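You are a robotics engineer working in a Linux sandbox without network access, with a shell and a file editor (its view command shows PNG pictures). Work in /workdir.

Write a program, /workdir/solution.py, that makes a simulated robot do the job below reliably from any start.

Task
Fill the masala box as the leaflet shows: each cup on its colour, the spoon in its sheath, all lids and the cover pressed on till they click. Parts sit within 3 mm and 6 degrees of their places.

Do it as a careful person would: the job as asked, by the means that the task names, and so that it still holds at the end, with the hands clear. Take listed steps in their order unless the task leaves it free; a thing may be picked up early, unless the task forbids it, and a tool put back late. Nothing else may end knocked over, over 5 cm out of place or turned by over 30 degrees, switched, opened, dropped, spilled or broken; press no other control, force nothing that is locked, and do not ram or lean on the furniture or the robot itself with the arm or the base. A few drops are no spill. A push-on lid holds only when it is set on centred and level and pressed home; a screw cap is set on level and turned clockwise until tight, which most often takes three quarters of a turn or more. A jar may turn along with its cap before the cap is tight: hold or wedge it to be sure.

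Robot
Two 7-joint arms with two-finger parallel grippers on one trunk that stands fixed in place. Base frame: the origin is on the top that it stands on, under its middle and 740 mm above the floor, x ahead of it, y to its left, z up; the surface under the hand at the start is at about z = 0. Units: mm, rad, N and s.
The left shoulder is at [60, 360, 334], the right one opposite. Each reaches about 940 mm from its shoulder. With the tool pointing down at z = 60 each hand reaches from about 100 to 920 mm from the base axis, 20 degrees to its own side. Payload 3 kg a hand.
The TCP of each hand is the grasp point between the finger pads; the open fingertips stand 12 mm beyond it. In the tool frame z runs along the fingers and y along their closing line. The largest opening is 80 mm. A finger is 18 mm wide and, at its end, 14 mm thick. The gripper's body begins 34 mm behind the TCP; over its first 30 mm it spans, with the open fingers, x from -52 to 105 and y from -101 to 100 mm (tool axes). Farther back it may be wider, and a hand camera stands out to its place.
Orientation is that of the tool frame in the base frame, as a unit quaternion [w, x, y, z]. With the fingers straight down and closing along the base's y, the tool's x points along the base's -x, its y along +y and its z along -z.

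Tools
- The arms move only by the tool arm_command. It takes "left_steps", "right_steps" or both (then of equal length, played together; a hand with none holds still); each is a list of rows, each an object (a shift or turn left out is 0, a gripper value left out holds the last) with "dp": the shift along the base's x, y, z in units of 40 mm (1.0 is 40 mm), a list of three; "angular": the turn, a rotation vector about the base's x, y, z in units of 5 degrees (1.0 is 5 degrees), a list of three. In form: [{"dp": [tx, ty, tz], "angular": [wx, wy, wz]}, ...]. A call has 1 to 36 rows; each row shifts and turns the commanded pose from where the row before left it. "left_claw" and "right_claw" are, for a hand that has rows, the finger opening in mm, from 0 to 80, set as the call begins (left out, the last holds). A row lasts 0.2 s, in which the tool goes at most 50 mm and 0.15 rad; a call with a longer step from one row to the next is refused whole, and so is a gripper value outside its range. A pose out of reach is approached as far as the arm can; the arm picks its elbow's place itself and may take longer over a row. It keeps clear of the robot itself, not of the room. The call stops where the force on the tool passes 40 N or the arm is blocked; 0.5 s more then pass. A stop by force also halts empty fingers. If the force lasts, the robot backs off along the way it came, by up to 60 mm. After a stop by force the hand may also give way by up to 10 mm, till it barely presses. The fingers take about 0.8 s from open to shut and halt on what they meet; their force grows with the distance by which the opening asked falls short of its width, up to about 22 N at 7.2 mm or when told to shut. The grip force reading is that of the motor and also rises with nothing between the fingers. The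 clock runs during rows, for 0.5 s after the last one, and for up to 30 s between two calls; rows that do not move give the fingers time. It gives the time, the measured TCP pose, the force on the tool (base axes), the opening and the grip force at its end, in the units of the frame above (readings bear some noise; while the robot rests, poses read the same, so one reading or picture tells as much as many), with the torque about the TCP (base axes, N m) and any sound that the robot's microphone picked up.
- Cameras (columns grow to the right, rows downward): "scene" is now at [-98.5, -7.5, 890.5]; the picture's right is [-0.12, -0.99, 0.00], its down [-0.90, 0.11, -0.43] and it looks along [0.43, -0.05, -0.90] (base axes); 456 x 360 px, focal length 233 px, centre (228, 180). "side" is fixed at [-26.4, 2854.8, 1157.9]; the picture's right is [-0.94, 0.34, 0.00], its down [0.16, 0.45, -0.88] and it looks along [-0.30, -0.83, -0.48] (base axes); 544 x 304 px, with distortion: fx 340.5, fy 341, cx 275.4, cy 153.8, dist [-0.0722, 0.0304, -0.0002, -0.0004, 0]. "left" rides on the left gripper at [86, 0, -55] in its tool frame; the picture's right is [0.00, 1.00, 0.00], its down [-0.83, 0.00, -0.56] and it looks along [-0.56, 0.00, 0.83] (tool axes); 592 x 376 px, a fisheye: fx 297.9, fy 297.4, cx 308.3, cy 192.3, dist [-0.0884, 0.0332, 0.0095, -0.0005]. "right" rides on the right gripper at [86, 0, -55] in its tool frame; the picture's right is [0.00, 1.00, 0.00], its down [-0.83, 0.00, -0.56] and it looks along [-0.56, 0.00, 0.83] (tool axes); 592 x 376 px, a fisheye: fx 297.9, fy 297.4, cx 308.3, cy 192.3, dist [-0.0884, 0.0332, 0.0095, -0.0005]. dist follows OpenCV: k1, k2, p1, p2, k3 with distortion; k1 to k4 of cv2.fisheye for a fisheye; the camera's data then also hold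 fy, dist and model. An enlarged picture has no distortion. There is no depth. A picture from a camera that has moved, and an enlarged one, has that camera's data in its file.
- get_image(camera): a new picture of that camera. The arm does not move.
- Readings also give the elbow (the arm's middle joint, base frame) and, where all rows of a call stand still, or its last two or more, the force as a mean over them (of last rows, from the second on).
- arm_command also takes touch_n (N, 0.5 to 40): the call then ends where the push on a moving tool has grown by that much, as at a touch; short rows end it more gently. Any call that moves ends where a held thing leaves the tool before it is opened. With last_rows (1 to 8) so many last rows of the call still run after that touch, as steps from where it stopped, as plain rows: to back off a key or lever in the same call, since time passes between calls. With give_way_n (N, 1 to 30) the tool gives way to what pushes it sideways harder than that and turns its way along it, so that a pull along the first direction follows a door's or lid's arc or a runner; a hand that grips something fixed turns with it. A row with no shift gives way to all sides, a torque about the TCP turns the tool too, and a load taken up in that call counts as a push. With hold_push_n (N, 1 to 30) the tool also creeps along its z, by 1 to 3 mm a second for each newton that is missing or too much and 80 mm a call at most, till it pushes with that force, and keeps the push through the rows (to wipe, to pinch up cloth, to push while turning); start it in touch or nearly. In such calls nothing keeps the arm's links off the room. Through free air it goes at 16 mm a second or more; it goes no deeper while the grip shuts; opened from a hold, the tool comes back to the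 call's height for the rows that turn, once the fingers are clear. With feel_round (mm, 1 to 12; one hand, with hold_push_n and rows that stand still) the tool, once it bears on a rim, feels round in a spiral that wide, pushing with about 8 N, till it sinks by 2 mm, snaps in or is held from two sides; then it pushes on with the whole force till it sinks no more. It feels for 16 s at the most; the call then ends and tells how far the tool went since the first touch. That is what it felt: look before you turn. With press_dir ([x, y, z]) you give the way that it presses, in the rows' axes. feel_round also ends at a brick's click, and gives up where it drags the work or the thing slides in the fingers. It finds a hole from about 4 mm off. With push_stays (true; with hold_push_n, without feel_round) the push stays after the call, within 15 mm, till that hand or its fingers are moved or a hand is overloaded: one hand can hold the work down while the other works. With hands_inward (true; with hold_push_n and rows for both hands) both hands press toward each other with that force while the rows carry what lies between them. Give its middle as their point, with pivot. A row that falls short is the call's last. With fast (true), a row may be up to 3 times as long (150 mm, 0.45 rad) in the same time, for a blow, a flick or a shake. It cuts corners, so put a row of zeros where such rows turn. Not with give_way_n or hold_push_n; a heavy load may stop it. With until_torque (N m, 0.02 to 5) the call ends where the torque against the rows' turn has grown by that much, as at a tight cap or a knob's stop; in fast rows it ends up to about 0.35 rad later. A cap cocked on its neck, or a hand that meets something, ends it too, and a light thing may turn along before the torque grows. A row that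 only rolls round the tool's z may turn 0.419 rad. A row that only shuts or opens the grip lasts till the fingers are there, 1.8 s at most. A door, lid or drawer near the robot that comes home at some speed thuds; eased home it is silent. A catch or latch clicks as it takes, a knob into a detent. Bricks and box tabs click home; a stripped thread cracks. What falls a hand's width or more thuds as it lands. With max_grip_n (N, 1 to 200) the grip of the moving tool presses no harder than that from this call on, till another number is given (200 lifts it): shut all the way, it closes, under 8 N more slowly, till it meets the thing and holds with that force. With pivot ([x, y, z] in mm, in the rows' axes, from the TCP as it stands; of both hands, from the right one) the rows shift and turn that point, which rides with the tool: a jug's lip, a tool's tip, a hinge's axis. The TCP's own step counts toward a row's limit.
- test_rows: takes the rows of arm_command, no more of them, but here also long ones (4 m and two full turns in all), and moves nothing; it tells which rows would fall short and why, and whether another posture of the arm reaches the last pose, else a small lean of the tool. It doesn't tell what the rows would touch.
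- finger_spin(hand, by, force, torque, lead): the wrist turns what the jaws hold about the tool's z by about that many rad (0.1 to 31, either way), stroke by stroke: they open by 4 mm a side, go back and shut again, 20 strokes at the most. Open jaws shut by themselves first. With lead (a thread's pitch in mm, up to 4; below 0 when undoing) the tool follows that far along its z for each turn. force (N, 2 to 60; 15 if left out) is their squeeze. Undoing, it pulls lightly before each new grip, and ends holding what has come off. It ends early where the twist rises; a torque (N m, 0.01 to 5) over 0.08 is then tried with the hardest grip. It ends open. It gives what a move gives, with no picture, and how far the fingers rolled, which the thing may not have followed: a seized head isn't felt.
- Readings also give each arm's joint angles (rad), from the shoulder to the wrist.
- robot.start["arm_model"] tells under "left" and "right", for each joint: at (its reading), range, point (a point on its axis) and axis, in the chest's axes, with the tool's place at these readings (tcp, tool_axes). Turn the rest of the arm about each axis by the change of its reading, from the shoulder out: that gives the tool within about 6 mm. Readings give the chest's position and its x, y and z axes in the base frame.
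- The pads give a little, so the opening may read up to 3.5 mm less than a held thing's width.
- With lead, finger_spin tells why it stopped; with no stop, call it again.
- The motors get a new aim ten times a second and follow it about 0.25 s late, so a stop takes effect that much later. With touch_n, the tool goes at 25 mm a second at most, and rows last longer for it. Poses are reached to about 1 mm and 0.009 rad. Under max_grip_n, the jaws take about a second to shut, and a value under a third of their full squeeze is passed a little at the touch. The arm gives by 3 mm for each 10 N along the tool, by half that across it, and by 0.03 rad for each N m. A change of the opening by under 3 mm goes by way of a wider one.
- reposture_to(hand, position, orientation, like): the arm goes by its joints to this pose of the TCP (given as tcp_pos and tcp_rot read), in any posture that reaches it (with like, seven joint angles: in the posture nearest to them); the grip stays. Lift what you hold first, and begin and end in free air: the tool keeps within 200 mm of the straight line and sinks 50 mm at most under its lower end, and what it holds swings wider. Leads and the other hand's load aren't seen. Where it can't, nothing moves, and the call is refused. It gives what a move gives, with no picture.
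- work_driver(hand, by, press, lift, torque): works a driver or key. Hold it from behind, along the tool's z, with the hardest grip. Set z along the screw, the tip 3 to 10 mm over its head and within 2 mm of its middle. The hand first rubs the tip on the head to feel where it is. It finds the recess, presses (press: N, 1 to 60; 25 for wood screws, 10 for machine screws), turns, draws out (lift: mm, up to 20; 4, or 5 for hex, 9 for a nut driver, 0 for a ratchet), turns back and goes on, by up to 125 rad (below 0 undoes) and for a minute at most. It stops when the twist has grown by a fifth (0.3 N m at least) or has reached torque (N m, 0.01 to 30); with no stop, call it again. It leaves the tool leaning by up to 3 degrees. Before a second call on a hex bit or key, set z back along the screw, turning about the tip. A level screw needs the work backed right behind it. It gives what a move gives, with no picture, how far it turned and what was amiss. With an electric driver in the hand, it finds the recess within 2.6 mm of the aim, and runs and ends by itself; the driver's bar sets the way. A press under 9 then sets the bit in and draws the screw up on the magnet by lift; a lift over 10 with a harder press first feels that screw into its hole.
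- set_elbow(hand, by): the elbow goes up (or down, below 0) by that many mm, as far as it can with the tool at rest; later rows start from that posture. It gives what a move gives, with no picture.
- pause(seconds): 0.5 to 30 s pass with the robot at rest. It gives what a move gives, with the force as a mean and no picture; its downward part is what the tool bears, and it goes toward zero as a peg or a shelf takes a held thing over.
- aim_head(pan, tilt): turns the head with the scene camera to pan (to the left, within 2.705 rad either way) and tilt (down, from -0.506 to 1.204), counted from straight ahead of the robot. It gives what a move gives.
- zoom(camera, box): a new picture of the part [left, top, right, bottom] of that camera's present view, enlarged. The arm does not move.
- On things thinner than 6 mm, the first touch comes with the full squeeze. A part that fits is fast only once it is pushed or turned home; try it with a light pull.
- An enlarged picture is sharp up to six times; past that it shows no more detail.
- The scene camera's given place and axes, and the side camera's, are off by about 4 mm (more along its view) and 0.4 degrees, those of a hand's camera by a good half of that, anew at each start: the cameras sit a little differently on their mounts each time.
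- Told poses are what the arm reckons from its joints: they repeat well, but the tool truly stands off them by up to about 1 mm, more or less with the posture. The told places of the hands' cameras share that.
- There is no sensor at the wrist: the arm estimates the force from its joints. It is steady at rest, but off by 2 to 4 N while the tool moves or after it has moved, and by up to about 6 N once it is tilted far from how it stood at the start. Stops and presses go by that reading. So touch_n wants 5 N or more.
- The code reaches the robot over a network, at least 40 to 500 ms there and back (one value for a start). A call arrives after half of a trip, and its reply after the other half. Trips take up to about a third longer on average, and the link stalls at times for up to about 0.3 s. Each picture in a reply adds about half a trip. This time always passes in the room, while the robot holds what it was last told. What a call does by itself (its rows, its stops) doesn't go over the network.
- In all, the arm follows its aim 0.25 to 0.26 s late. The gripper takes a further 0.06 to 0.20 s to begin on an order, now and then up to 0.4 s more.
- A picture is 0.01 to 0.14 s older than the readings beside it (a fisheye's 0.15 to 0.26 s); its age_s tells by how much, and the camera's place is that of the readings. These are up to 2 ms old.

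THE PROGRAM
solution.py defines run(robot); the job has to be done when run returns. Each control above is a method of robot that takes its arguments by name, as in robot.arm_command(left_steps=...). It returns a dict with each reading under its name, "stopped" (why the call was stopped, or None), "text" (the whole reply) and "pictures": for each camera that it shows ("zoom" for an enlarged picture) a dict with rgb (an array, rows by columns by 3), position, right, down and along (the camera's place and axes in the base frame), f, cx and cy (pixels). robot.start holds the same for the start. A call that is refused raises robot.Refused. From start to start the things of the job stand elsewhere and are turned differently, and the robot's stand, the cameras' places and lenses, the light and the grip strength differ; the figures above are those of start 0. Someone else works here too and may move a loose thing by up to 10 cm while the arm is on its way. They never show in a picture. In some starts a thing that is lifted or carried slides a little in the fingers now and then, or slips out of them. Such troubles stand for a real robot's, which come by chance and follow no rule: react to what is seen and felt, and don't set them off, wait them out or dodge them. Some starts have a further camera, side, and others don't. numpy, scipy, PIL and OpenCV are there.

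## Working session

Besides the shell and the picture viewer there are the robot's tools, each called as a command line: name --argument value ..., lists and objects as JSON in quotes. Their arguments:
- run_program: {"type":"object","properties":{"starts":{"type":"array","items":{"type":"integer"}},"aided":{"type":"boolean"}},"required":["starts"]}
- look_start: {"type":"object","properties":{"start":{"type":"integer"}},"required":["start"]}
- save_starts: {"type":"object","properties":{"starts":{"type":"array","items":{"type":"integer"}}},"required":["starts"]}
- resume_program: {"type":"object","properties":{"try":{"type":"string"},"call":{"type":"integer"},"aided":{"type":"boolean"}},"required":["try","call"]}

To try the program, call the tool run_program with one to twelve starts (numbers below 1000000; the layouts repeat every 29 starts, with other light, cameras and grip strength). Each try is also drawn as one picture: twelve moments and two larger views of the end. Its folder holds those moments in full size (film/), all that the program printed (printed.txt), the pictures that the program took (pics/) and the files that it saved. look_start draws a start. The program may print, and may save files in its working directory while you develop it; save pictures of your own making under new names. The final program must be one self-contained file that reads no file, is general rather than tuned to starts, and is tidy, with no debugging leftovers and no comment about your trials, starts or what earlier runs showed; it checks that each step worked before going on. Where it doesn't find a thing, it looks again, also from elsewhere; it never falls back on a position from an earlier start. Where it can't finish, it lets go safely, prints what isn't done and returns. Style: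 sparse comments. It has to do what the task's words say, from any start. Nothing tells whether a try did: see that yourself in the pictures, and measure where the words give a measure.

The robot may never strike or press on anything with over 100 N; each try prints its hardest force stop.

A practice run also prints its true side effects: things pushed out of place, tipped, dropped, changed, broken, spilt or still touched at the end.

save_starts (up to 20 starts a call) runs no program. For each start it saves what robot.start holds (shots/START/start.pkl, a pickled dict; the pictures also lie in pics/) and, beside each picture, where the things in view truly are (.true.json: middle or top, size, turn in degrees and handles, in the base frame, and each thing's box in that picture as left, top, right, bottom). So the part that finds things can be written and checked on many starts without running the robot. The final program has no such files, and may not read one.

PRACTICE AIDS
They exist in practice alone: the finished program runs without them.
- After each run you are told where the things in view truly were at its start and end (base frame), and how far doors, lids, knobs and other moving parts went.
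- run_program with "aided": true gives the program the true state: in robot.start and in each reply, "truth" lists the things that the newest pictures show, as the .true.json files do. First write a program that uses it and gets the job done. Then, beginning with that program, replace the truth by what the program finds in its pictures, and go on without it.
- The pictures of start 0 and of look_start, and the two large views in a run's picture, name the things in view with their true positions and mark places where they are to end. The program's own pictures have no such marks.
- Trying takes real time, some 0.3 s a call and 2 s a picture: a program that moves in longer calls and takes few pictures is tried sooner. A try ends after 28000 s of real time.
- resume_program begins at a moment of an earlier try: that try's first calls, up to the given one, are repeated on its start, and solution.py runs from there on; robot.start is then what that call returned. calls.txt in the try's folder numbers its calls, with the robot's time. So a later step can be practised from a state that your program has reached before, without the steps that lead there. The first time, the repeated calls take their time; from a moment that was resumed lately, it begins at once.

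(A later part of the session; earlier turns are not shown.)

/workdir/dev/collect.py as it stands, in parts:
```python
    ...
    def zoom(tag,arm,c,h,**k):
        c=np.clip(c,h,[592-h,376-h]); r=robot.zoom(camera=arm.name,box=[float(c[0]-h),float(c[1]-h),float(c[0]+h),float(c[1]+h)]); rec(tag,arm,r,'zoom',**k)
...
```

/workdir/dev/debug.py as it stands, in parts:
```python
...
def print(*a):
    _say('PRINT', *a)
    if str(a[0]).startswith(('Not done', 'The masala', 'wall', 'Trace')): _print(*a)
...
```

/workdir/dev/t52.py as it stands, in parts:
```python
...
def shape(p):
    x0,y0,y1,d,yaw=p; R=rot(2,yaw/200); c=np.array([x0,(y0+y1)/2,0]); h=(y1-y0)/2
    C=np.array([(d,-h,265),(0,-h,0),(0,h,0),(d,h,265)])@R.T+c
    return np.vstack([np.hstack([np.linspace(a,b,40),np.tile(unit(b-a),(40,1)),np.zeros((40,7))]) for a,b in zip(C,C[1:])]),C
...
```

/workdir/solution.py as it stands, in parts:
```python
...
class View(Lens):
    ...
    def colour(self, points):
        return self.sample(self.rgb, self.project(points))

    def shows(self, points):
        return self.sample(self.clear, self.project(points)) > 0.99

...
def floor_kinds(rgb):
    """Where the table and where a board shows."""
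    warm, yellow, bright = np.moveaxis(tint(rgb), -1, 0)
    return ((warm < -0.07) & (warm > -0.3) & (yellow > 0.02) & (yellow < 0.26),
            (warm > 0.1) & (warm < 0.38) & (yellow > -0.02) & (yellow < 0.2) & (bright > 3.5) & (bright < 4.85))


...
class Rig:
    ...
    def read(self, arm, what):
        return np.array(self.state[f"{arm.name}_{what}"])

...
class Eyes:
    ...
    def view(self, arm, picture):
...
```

```bash
cd /workdir; head -6 runs/043_start5015/printed.txt; python - <<'P'
import cv2,glob,numpy as np
F=sorted(glob.glob('/workdir/runs/043_start5024/pics/*zoom.png'),key=lambda f:int(f.split('/')[-1].split('_')[0]))[-6:]
ims=[cv2.resize(cv2.imread(f),(300,300),interpolation=cv2.INTER_AREA) for f in F]
for a in ims:
    c=np.median(a[20:280,20:280].reshape(-1,3),0)[::-1]; l=np.log(c+8); print(c,round(l[0]-l[1],2),round(l[1]-l[2],2),round(l.max(),2))
cv2.imwrite('/workdir/dev/a.png',np.hstack(ims))
P
```

```text
spoon in its sheath: the spoon does not sit in its place
picking up what fell: the spoon is not as it seemed
picking up what fell: the spoon is out of reach
picking up what fell: the right arm cannot get there
picking up what fell: the right arm cannot get there
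spoon in its sheath: no way in to the spoon was found
[179. 149. 129.] 0.17 0.14 5.23
[188. 162. 140.] 0.14 0.14 5.28
[184. 149. 130.] 0.2 0.13 5.26
[179. 147. 129.] 0.19 0.12 5.23
[181. 144. 127.] 0.22 0.12 5.24
[169. 133. 115.] 0.23 0.14 5.18
```

View /workdir/dev/a.png

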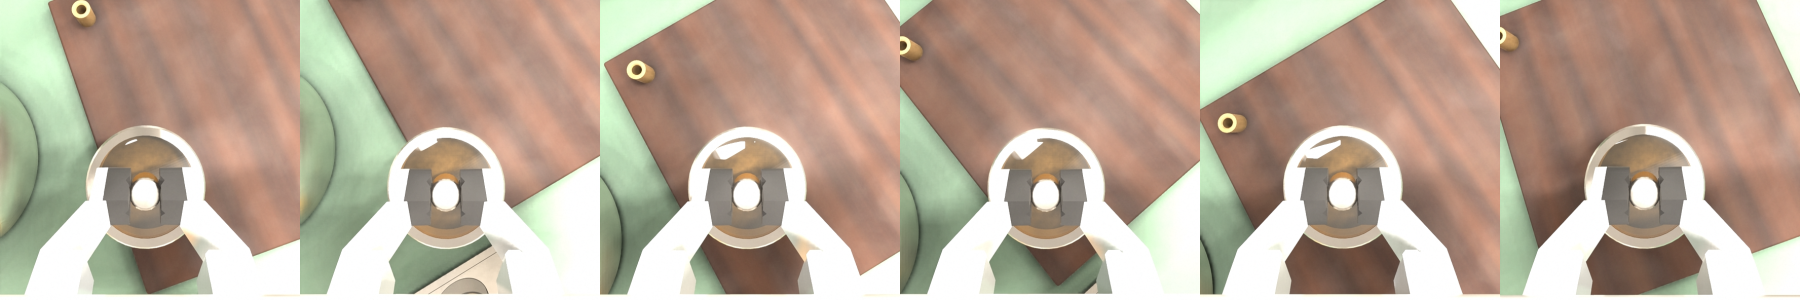

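```bash
cd /workdir; md5sum solution.py dev/plain_040.py; grep -n "floor_kinds" solution.py; grep -n "def floor_kinds" -A 16 solution.py; grep -n '"spot"' -B3 -A10 solution.py | head -120
```

```text
b356dc5b96edd82f89fa3d8684571045  solution.py
b356dc5b96edd82f89fa3d8684571045  dev/plain_040.py
434:def floor_kinds(rgb):
477:    return np.sum(np.any(floor_kinds(view.colour(around)), 0) & view.shows(around)) > 8
658:    seen = np.array(floor_kinds(view.colour(floor_grid()))) & view.shows(floor_grid())
1438:            return thing if np.sum(~np.any(floor_kinds(view.colour(points)), 0)) < 30 else None
434:def floor_kinds(rgb):
435-    """Where the table and where a board shows."""
436-    warm, yellow, bright = np.moveaxis(tint(rgb), -1, 0)
437-    return ((warm < -0.07) & (warm > -0.3) & (yellow > 0.02) & (yellow < 0.26),
438-            (warm > 0.1) & (warm < 0.38) & (yellow > -0.02) & (yellow < 0.2) & (bright > 3.5) & (bright < 4.85))
439-
440-
441-def from_above(view, height, step, slant=0.95):
442-    """A level grid of points under the camera, their colours, and which of them are seen."""
443-    reach = (view.origin[2] - height) * np.tan(slant)
444-    x, y = (np.arange(max(low, middle - reach), min(high, middle + reach), step)
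445-            for middle, (low, high) in zip(view.origin, WORK_AREA))
446-    points = np.stack(np.broadcast_arrays(x[:, None], y, height), -1)
447-    uv = view.project(points)
448-    seen = (view.sample(view.clear, uv) > 0.99) & (apart(points, view.origin) < reach)
449-    return points, view.sample(view.rgb, uv), seen
450-
189-
190-# Radius and height of the cylinder round each kind of thing.
191-SIZE = {"cup": (26.5, 37), "lid": (29.5, 24), "capped": (29.5, 54), "box": (100.5, 66),
192:        "cover": (105, 36), "spoon": (9, 58), "holder": (9, 20), "spot": (0, 0)}
193-WORK_AREA = ((40, 800), (-940, 620))
194-FLOOR_STEP = 5.0
195-BOARD_TOP = 12.0
196-LID_ON_CUP = 30.0
197-COVER_ON_BOX = 57.0
198-# The leaflet's order and seats, in the box's axes: x points at the sheath.
199-SEATS = {spice: rot(2, np.radians(angle)) @ [radius, 0, 4] for spice, radius, angle in (
200-    ("salt", 0, 0), ("chilli", 64, 30), ("pepper", 64, -30), ("cardamom", 64, 90), ("turmeric", 64, -90),
201-    ("fenugreek", 64, -150), ("coriander", 64, 150))}
202-SHEATH = np.array([85.8, 0.0, 4.0])
--
1303-
1304-    def outskirts(self):
1305-        """What a picture of the berth has to take in."""
1306:        if self.on.kind in ("box", "spot"):
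1307-            return self.foot + np.vstack([ring(60, z, 8) for z in (0, 30)])
1308-        return self.on.hull()
1309-
1310-    def way(self, hold, axes):
1311-        """The approach that turns the tool least from these axes."""
1312-        # What is held too steeply for the hand to clear the table is set down on its edge.
1313-        lean, pitch = 0, pitch_of(hold)
1314:        if self.on.kind == "spot" and hold.kind != "spoon":
1315-            steepest = (65 if hold.kind == "capped" else 60 if pitch > 90 else 50) - 8 * (90 < pitch < 110)
1316-            lean = np.radians(pitch - np.clip(pitch, -36, steepest))
1317-        if hold.kind == "spoon":
1318-            axes = self.on.axes @ hold.axes.T
1319-        else:
1320-            axes = swing(axes @ rot(1, lean) @ hold.axis, self.on.axis) @ axes
1321-        end = self.foot + SIZE[hold.kind][0] * abs(np.sin(lean)) * UP - axes @ hold.pos
1322-        gate = end + self.lift * (-axes[:, 2] if self.on.fallen else self.on.axis)
1323-        return Approach(axes, gate + axes @ self.back, gate, end)
1324-
--
1432-    def measure(self, view, berth):
1433-        """The thing that a berth is fixed to, if it is near where it is thought to be."""
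1434-        thing = berth.on
1435:        if thing.kind == "spot":
1436-            points = thing.pos + np.vstack([ring(r, 0, 24) for r in (10, 22, 34)])
1437-            points = points[view.shows(points)]
1438-            return thing if np.sum(~np.any(floor_kinds(view.colour(points)), 0)) < 30 else None
1439-        if thing.fallen:
1440-            found = fit_fallen(view, thing, 4, 40)
1441-            return found if found.score > 0.3 else None
1442-        if thing.kind == "box":
1443-            return measure_box(view, thing, self.seated, berth.offset)
1444-        if thing.kind in ("holder", "spoon"):
1445-            return measure_holder(view, thing)
--
1560-        while np.isfinite(worth.max(initial=-np.inf)):
1561-            spot = points[np.argmax(worth)]
1562-            worth[apart(points, spot) < 50] = -np.inf
1563:            yield Thing("spot", spot)
1564-
1565-
1566-# ---------------------------------------------------------------- handling the things
1567-
1568-TOUCH = 8.0
1569-
1570-
1571-class Handler(Lookout):
1572-    """Picks things up, sets them down and presses them on."""
1573-
--
1601-        for _ in range(5):
1602-            planned = self.rig.go(arm, berth.ways(hold or arm.load), berth.skip)
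1603-            if not self.sight(arm, berth):
1604:                if berth.on.kind == "spot" or berth.on.fallen:
1605-                    raise NoWay(f"the {berth.on.kind} is not as it seemed")
1606-                self.rig.failed.append(planned)
1607-                (self.inspect if berth.on.kind == "cup" else self.search)(arm, berth.on)
1608-                continue
1609-            way = berth.way(hold or arm.load, planned.axes)
1610-            if np.linalg.norm(way.end - planned.end) < 15 and np.abs(way.axes - planned.axes).max() < 0.25:
1611-                gap, _ = self.rig.hand_gap(way.end, way.axes, arm.opening, None, berth.skip)
1612-                if gap > 0 and self.rig.reaches(arm, way):
1613-                    return way
1614-                self.rig.failed.append(way)
--
1637-                self.rig.failed.append(way)
1638-            elif abs(self.rig.grip(arm, 0, force) - width) < 2.5:
1639-                self.room.things.remove(thing)
1640:                self.taken_from = self.taken_from if thing.fallen else replace(thing, kind="spot")
1641-                arm.load = squared(thing.seen_from(*self.rig.pose(arm)))
1642-                return self.rise(arm, way)
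1643-            else:
1644-                self.rig.grip(arm, opening)
1645-            self.rise(arm, way)
1646-        raise Trouble(f"the {thing.kind} was missed")
1647-
1648-    def release(self, arm, way):
1649-        thing, arm.load = arm.load.carried(*self.rig.pose(arm)), None
1650-        self.rig.grip(arm, np.clip(arm.opening + 10, 26, 80))
--
1657-        for yaw in YAWS[np.argsort(np.abs(YAWS))]:
1658-            yield Berth(replace(holder, axes=rot(2, yaw)), 12 * UP * lay, 32, pitches=(-50, 66))
1659-        for spot, axes in product(islice(self.free_spots(33), 4 * lay), rot(2, YAWS) @ rot(1, -np.pi / 2)):
1660:            bed = Berth(Thing("spot", spot.pos + 4 * UP - 29 * axes[:, 2], axes, fallen=True))
1661-            if min(self.effort(arm, hold, bed) for hold, cost in holds("spoon", True) if not cost) < 5:
1662-                yield bed
1663-
1664-    def put_down(self, arm):
1665-        kind = arm.load.kind
1666-        if kind == "spoon":
1667-            berths = self.spoon_berths(arm)
1668-        elif kind == "cover":
1669-            berths = [Berth(self.taken_from)]
1670-        else:
```

```bash
cd /workdir; cp solution.py dev/plain_040_keep.py
python3 - <<'E'
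s=open('solution.py').read()
old='''            points = points[view.shows(points)]
            return thing if np.sum(~np.any(floor_kinds(view.colour(points)), 0)) < 30 else None
'''
new='''            rgb = view.colour(points[view.shows(points)])
            # A close-up of the bare board may be overexposed.
            bare = np.any([*floor_kinds(rgb), *floor_kinds(rgb / 2)], 0)
            return thing if np.sum(~bare) < 30 else None
'''
assert s.count(old)==1
open('dev/plain_041.py','w').write(s.replace(old,new))
E
grep -n "def tint" -A5 solution.py; grep -n "def colour" -A4 solution.py
D=$(ls -dt */*5024* */*/*5024* *5024* 2>/dev/null | head -1); echo $D; ls $D | head; ls $D/pics | tail -4
timeout 25 python3 - "$D" <<'E'
import sys,glob,numpy as np
from PIL import Image
sys.path.insert(0,'dev'); import plain_041 as S
for f in sorted(glob.glob(sys.argv[1]+'/pics/*.png'))[-14:]:
    a=np.asarray(Image.open(f).convert('RGB'),float)
    h,w=a.shape[:2]; rgb=a[h//2-70:h//2-10:8,w//2-45:w//2+45:10].reshape(-1,3)[:72]
    print(f[-18:], np.median(rgb,0), 'not floor: old',np.sum(~np.any(S.floor_kinds(rgb),0)),'new',np.sum(~np.any([*S.floor_kinds(rgb),*S.floor_kinds(rgb/2)],0)))
e=np.zeros((0,3)); print(np.sum(~np.any([*S.floor_kinds(e),*S.floor_kinds(e/2)],0)))
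E
```

```text
429:def tint(rgb):
430-    red, green, blue = np.moveaxis(np.log(rgb + 8), -1, 0)
431-    return np.stack([red - green, green - blue, np.log(rgb.max(-1) + 8)], -1)
432-
433-
434-def floor_kinds(rgb):
--
480:def tint_gap(seen, spice):
481-    return np.linalg.norm((seen - SPICE_TINTS[spice]) * [1, 0.7, 0.3], axis=-1)
482-
483-
484-def filling(view, cup):
485-    """The colour of what is in a cup."""
155:    def colour(self, points):
156-        return self.sample(self.rgb, self.project(points))
157-
158-    def shows(self, points):
159-        return self.sample(self.clear, self.project(points)) > 0.99
runs/043_start5024
calls.txt
film
film.png
pics
printed.txt
solution.py
745_zoom.json
745_zoom.png
749_zoom.json
749_zoom.png
/pics/694_zoom.png [175.  146.  130.5] not floor: old 72 new 26
/pics/698_zoom.png [175. 139. 122.] not floor: old 72 new 24
/pics/703_zoom.png [191.  153.  133.5] not floor: old 72 new 25
/pics/707_zoom.png [176. 140. 125.] not floor: old 72 new 33
/pics/711_zoom.png [208.  168.5 146. ] not floor: old 72 new 27
/pics/715_zoom.png [205.5 165.  145.5] not floor: old 72 new 31
/pics/719_zoom.png [196.5 163.  145. ] not floor: old 72 new 29
/pics/723_zoom.png [159.  130.  115.5] not floor: old 72 new 30
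/pics/728_zoom.png [183.  147.  127.5] not floor: old 72 new 31
/pics/732_zoom.png [178.  143.5 128. ] not floor: old 72 new 28
/pics/737_zoom.png [209.5 169.  146.5] not floor: old 72 new 31
/pics/741_zoom.png [190. 152. 135.] not floor: old 72 new 31
/pics/745_zoom.png [179.5 149.  133. ] not floor: old 72 new 31
/pics/749_zoom.png [157.5 129.  113. ] not floor: old 71 new 31
0
```

```bash
cd /workdir; timeout 25 python3 - <<'E'
import sys,glob,numpy as np
from PIL import Image
sys.path.insert(0,'dev'); import plain_041 as S
rows=[]
for f in sorted(glob.glob('runs/043_start5024/pics/*.png'))[-14::4]:
    a=np.asarray(Image.open(f).convert('RGB').resize((370,235)),float)
    m=np.any([*S.floor_kinds(a),*S.floor_kinds(a/2)],0)
    rows.append(np.vstack([a,np.where(m[...,None],[0,160,0],a)]))
Image.fromarray(np.hstack(rows).astype('uint8')).save('dev/b.png')
E
```

```text
(no output)
```

View /workdir/dev/b.png

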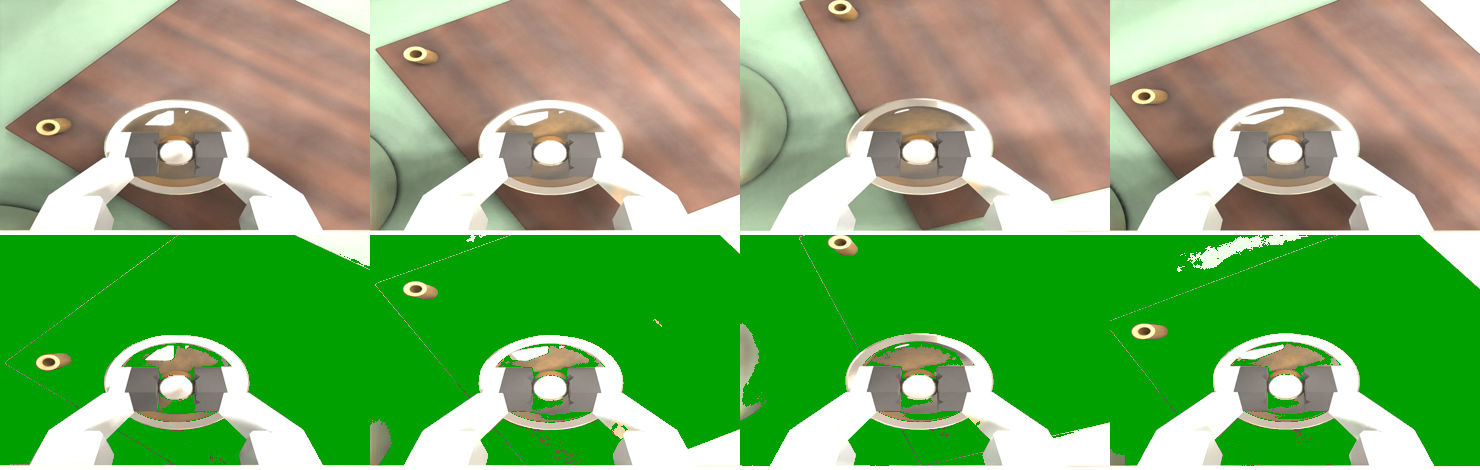

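```bash
cd /workdir; cp dev/plain_041.py solution.py; python3 -c "import ast;ast.parse(open('solution.py').read());print('ok')"
```

```text
ok
```

run_program --starts '[5025]'

```text
start 5025: the program ran to its end; ended at 698 s after 412 calls; force stops 0; side effects: none; picture: runs/044_start5025/film.png
truly, at the start (base frame, mm): masala box middle [391.0, -175.0, 33.0], turned -96.0 degrees; salt cup middle [496.0, -5.0, 26.0], turned -8.0 degrees; turmeric cup middle [391.0, 87.0, 31.0], turned 76.0 degrees; pepper cup middle [586.0, 168.0, 19.0], turned -110.0 degrees; chilli cup middle [160.0, 127.0, 19.0], turned -23.0 degrees; cardamom cup middle [521.0, 251.0, 31.0], turned 4.0 degrees; coriander cup middle [171.0, 225.0, 19.0], turned 152.0 degrees; fenugreek cup middle [174.0, 34.0, 19.0], turned 96.0 degrees; spice spoon middle [252.0, 45.0, 41.0], turned -90.0 degrees; cup lid middle [377.0, 211.0, 24.0], turned -113.0 degrees; cup lid middle [493.0, 343.0, 12.0], turned 88.0 degrees; cup lid middle [218.0, -79.0, 12.0], turned -151.0 degrees; cup lid middle [242.0, 330.0, 12.0], turned 25.0 degrees; cup lid middle [171.0, -178.0, 12.0], turned 92.0 degrees; cup lid middle [443.0, -346.0, 24.0], turned -65.0 degrees; window cover middle [431.0, -564.0, 30.0], turned -68.0 degrees
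truly, at the end (base frame, mm): masala box middle [391.0, -175.0, 33.0], turned -96.0 degrees; salt cup middle [392.0, -176.0, 23.0], turned -25.0 degrees; turmeric cup middle [386.0, -239.0, 23.0], turned 110.0 degrees; pepper cup middle [444.0, -213.0, 23.0], turned 165.0 degrees; chilli cup middle [450.0, -149.0, 23.0], turned 1.0 degrees; cardamom cup middle [398.0, -112.0, 23.0], turned -143.0 degrees; coriander cup middle [339.0, -139.0, 23.0], turned -155.0 degrees; fenugreek cup middle [334.0, -202.0, 23.0], turned 70.0 degrees; spice spoon middle [476.0, -184.0, 33.0], turned -96.0 degrees; cup lid middle [450.0, -149.0, 46.0], turned -149.0 degrees; cup lid middle [392.0, -176.0, 46.0], turned 32.0 degrees; cup lid middle [444.0, -213.0, 46.0], turned -137.0 degrees; cup lid middle [339.0, -139.0, 46.0], turned 80.0 degrees; cup lid middle [398.0, -112.0, 46.0], turned -14.0 degrees; cup lid middle [386.0, -239.0, 46.0], turned 69.0 degrees; cup lid middle [334.0, -202.0, 46.0], turned 106.0 degrees
The masala box is filled and closed.
```

```bash
cd /workdir; cat runs/044_start5025/printed.txt | tail
```

```text
The masala box is filled and closed.
```

View /workdir/runs/044_start5025/film.png

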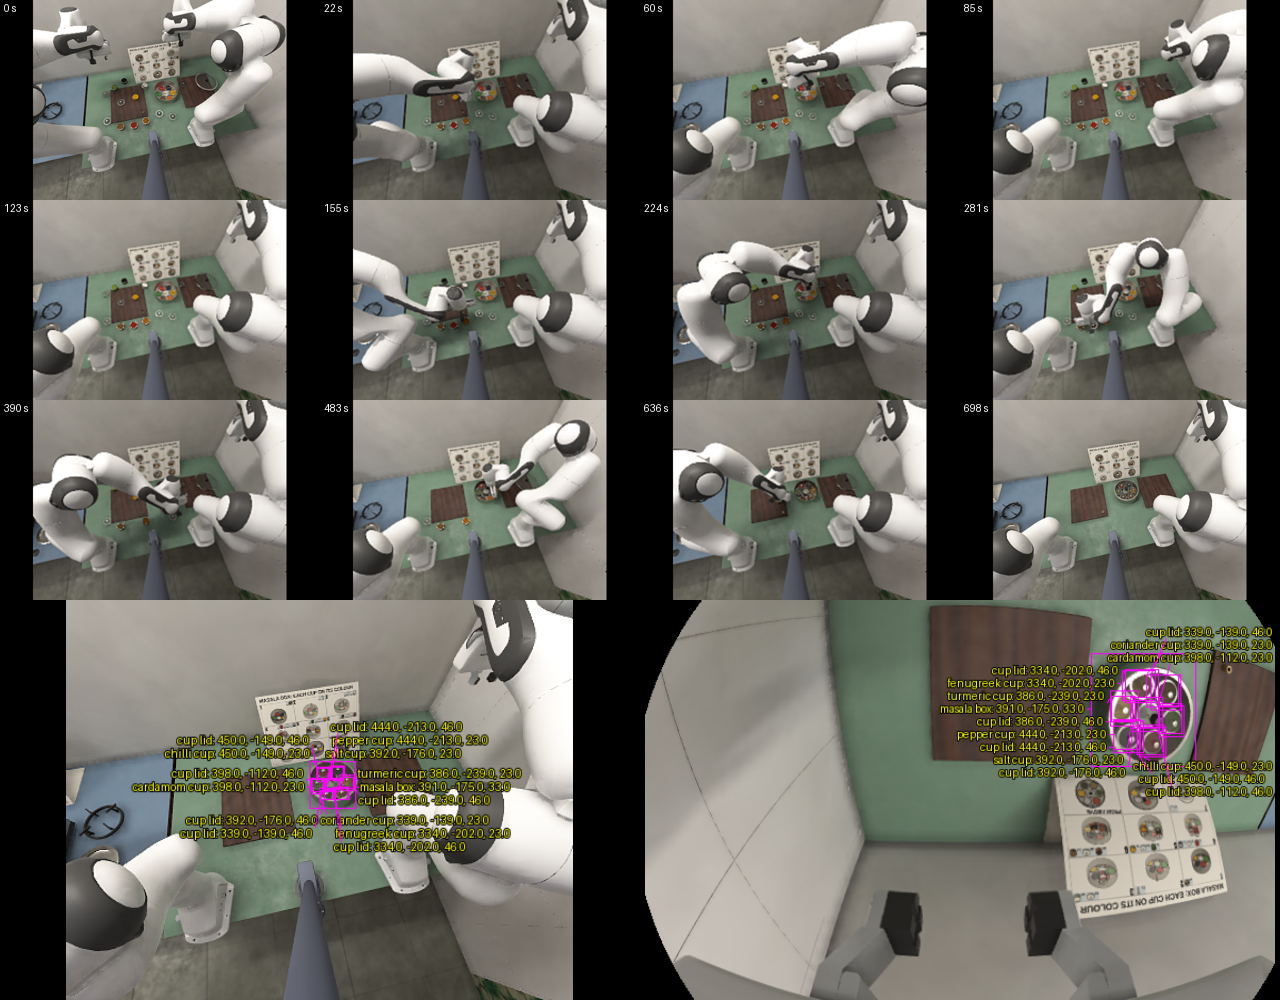

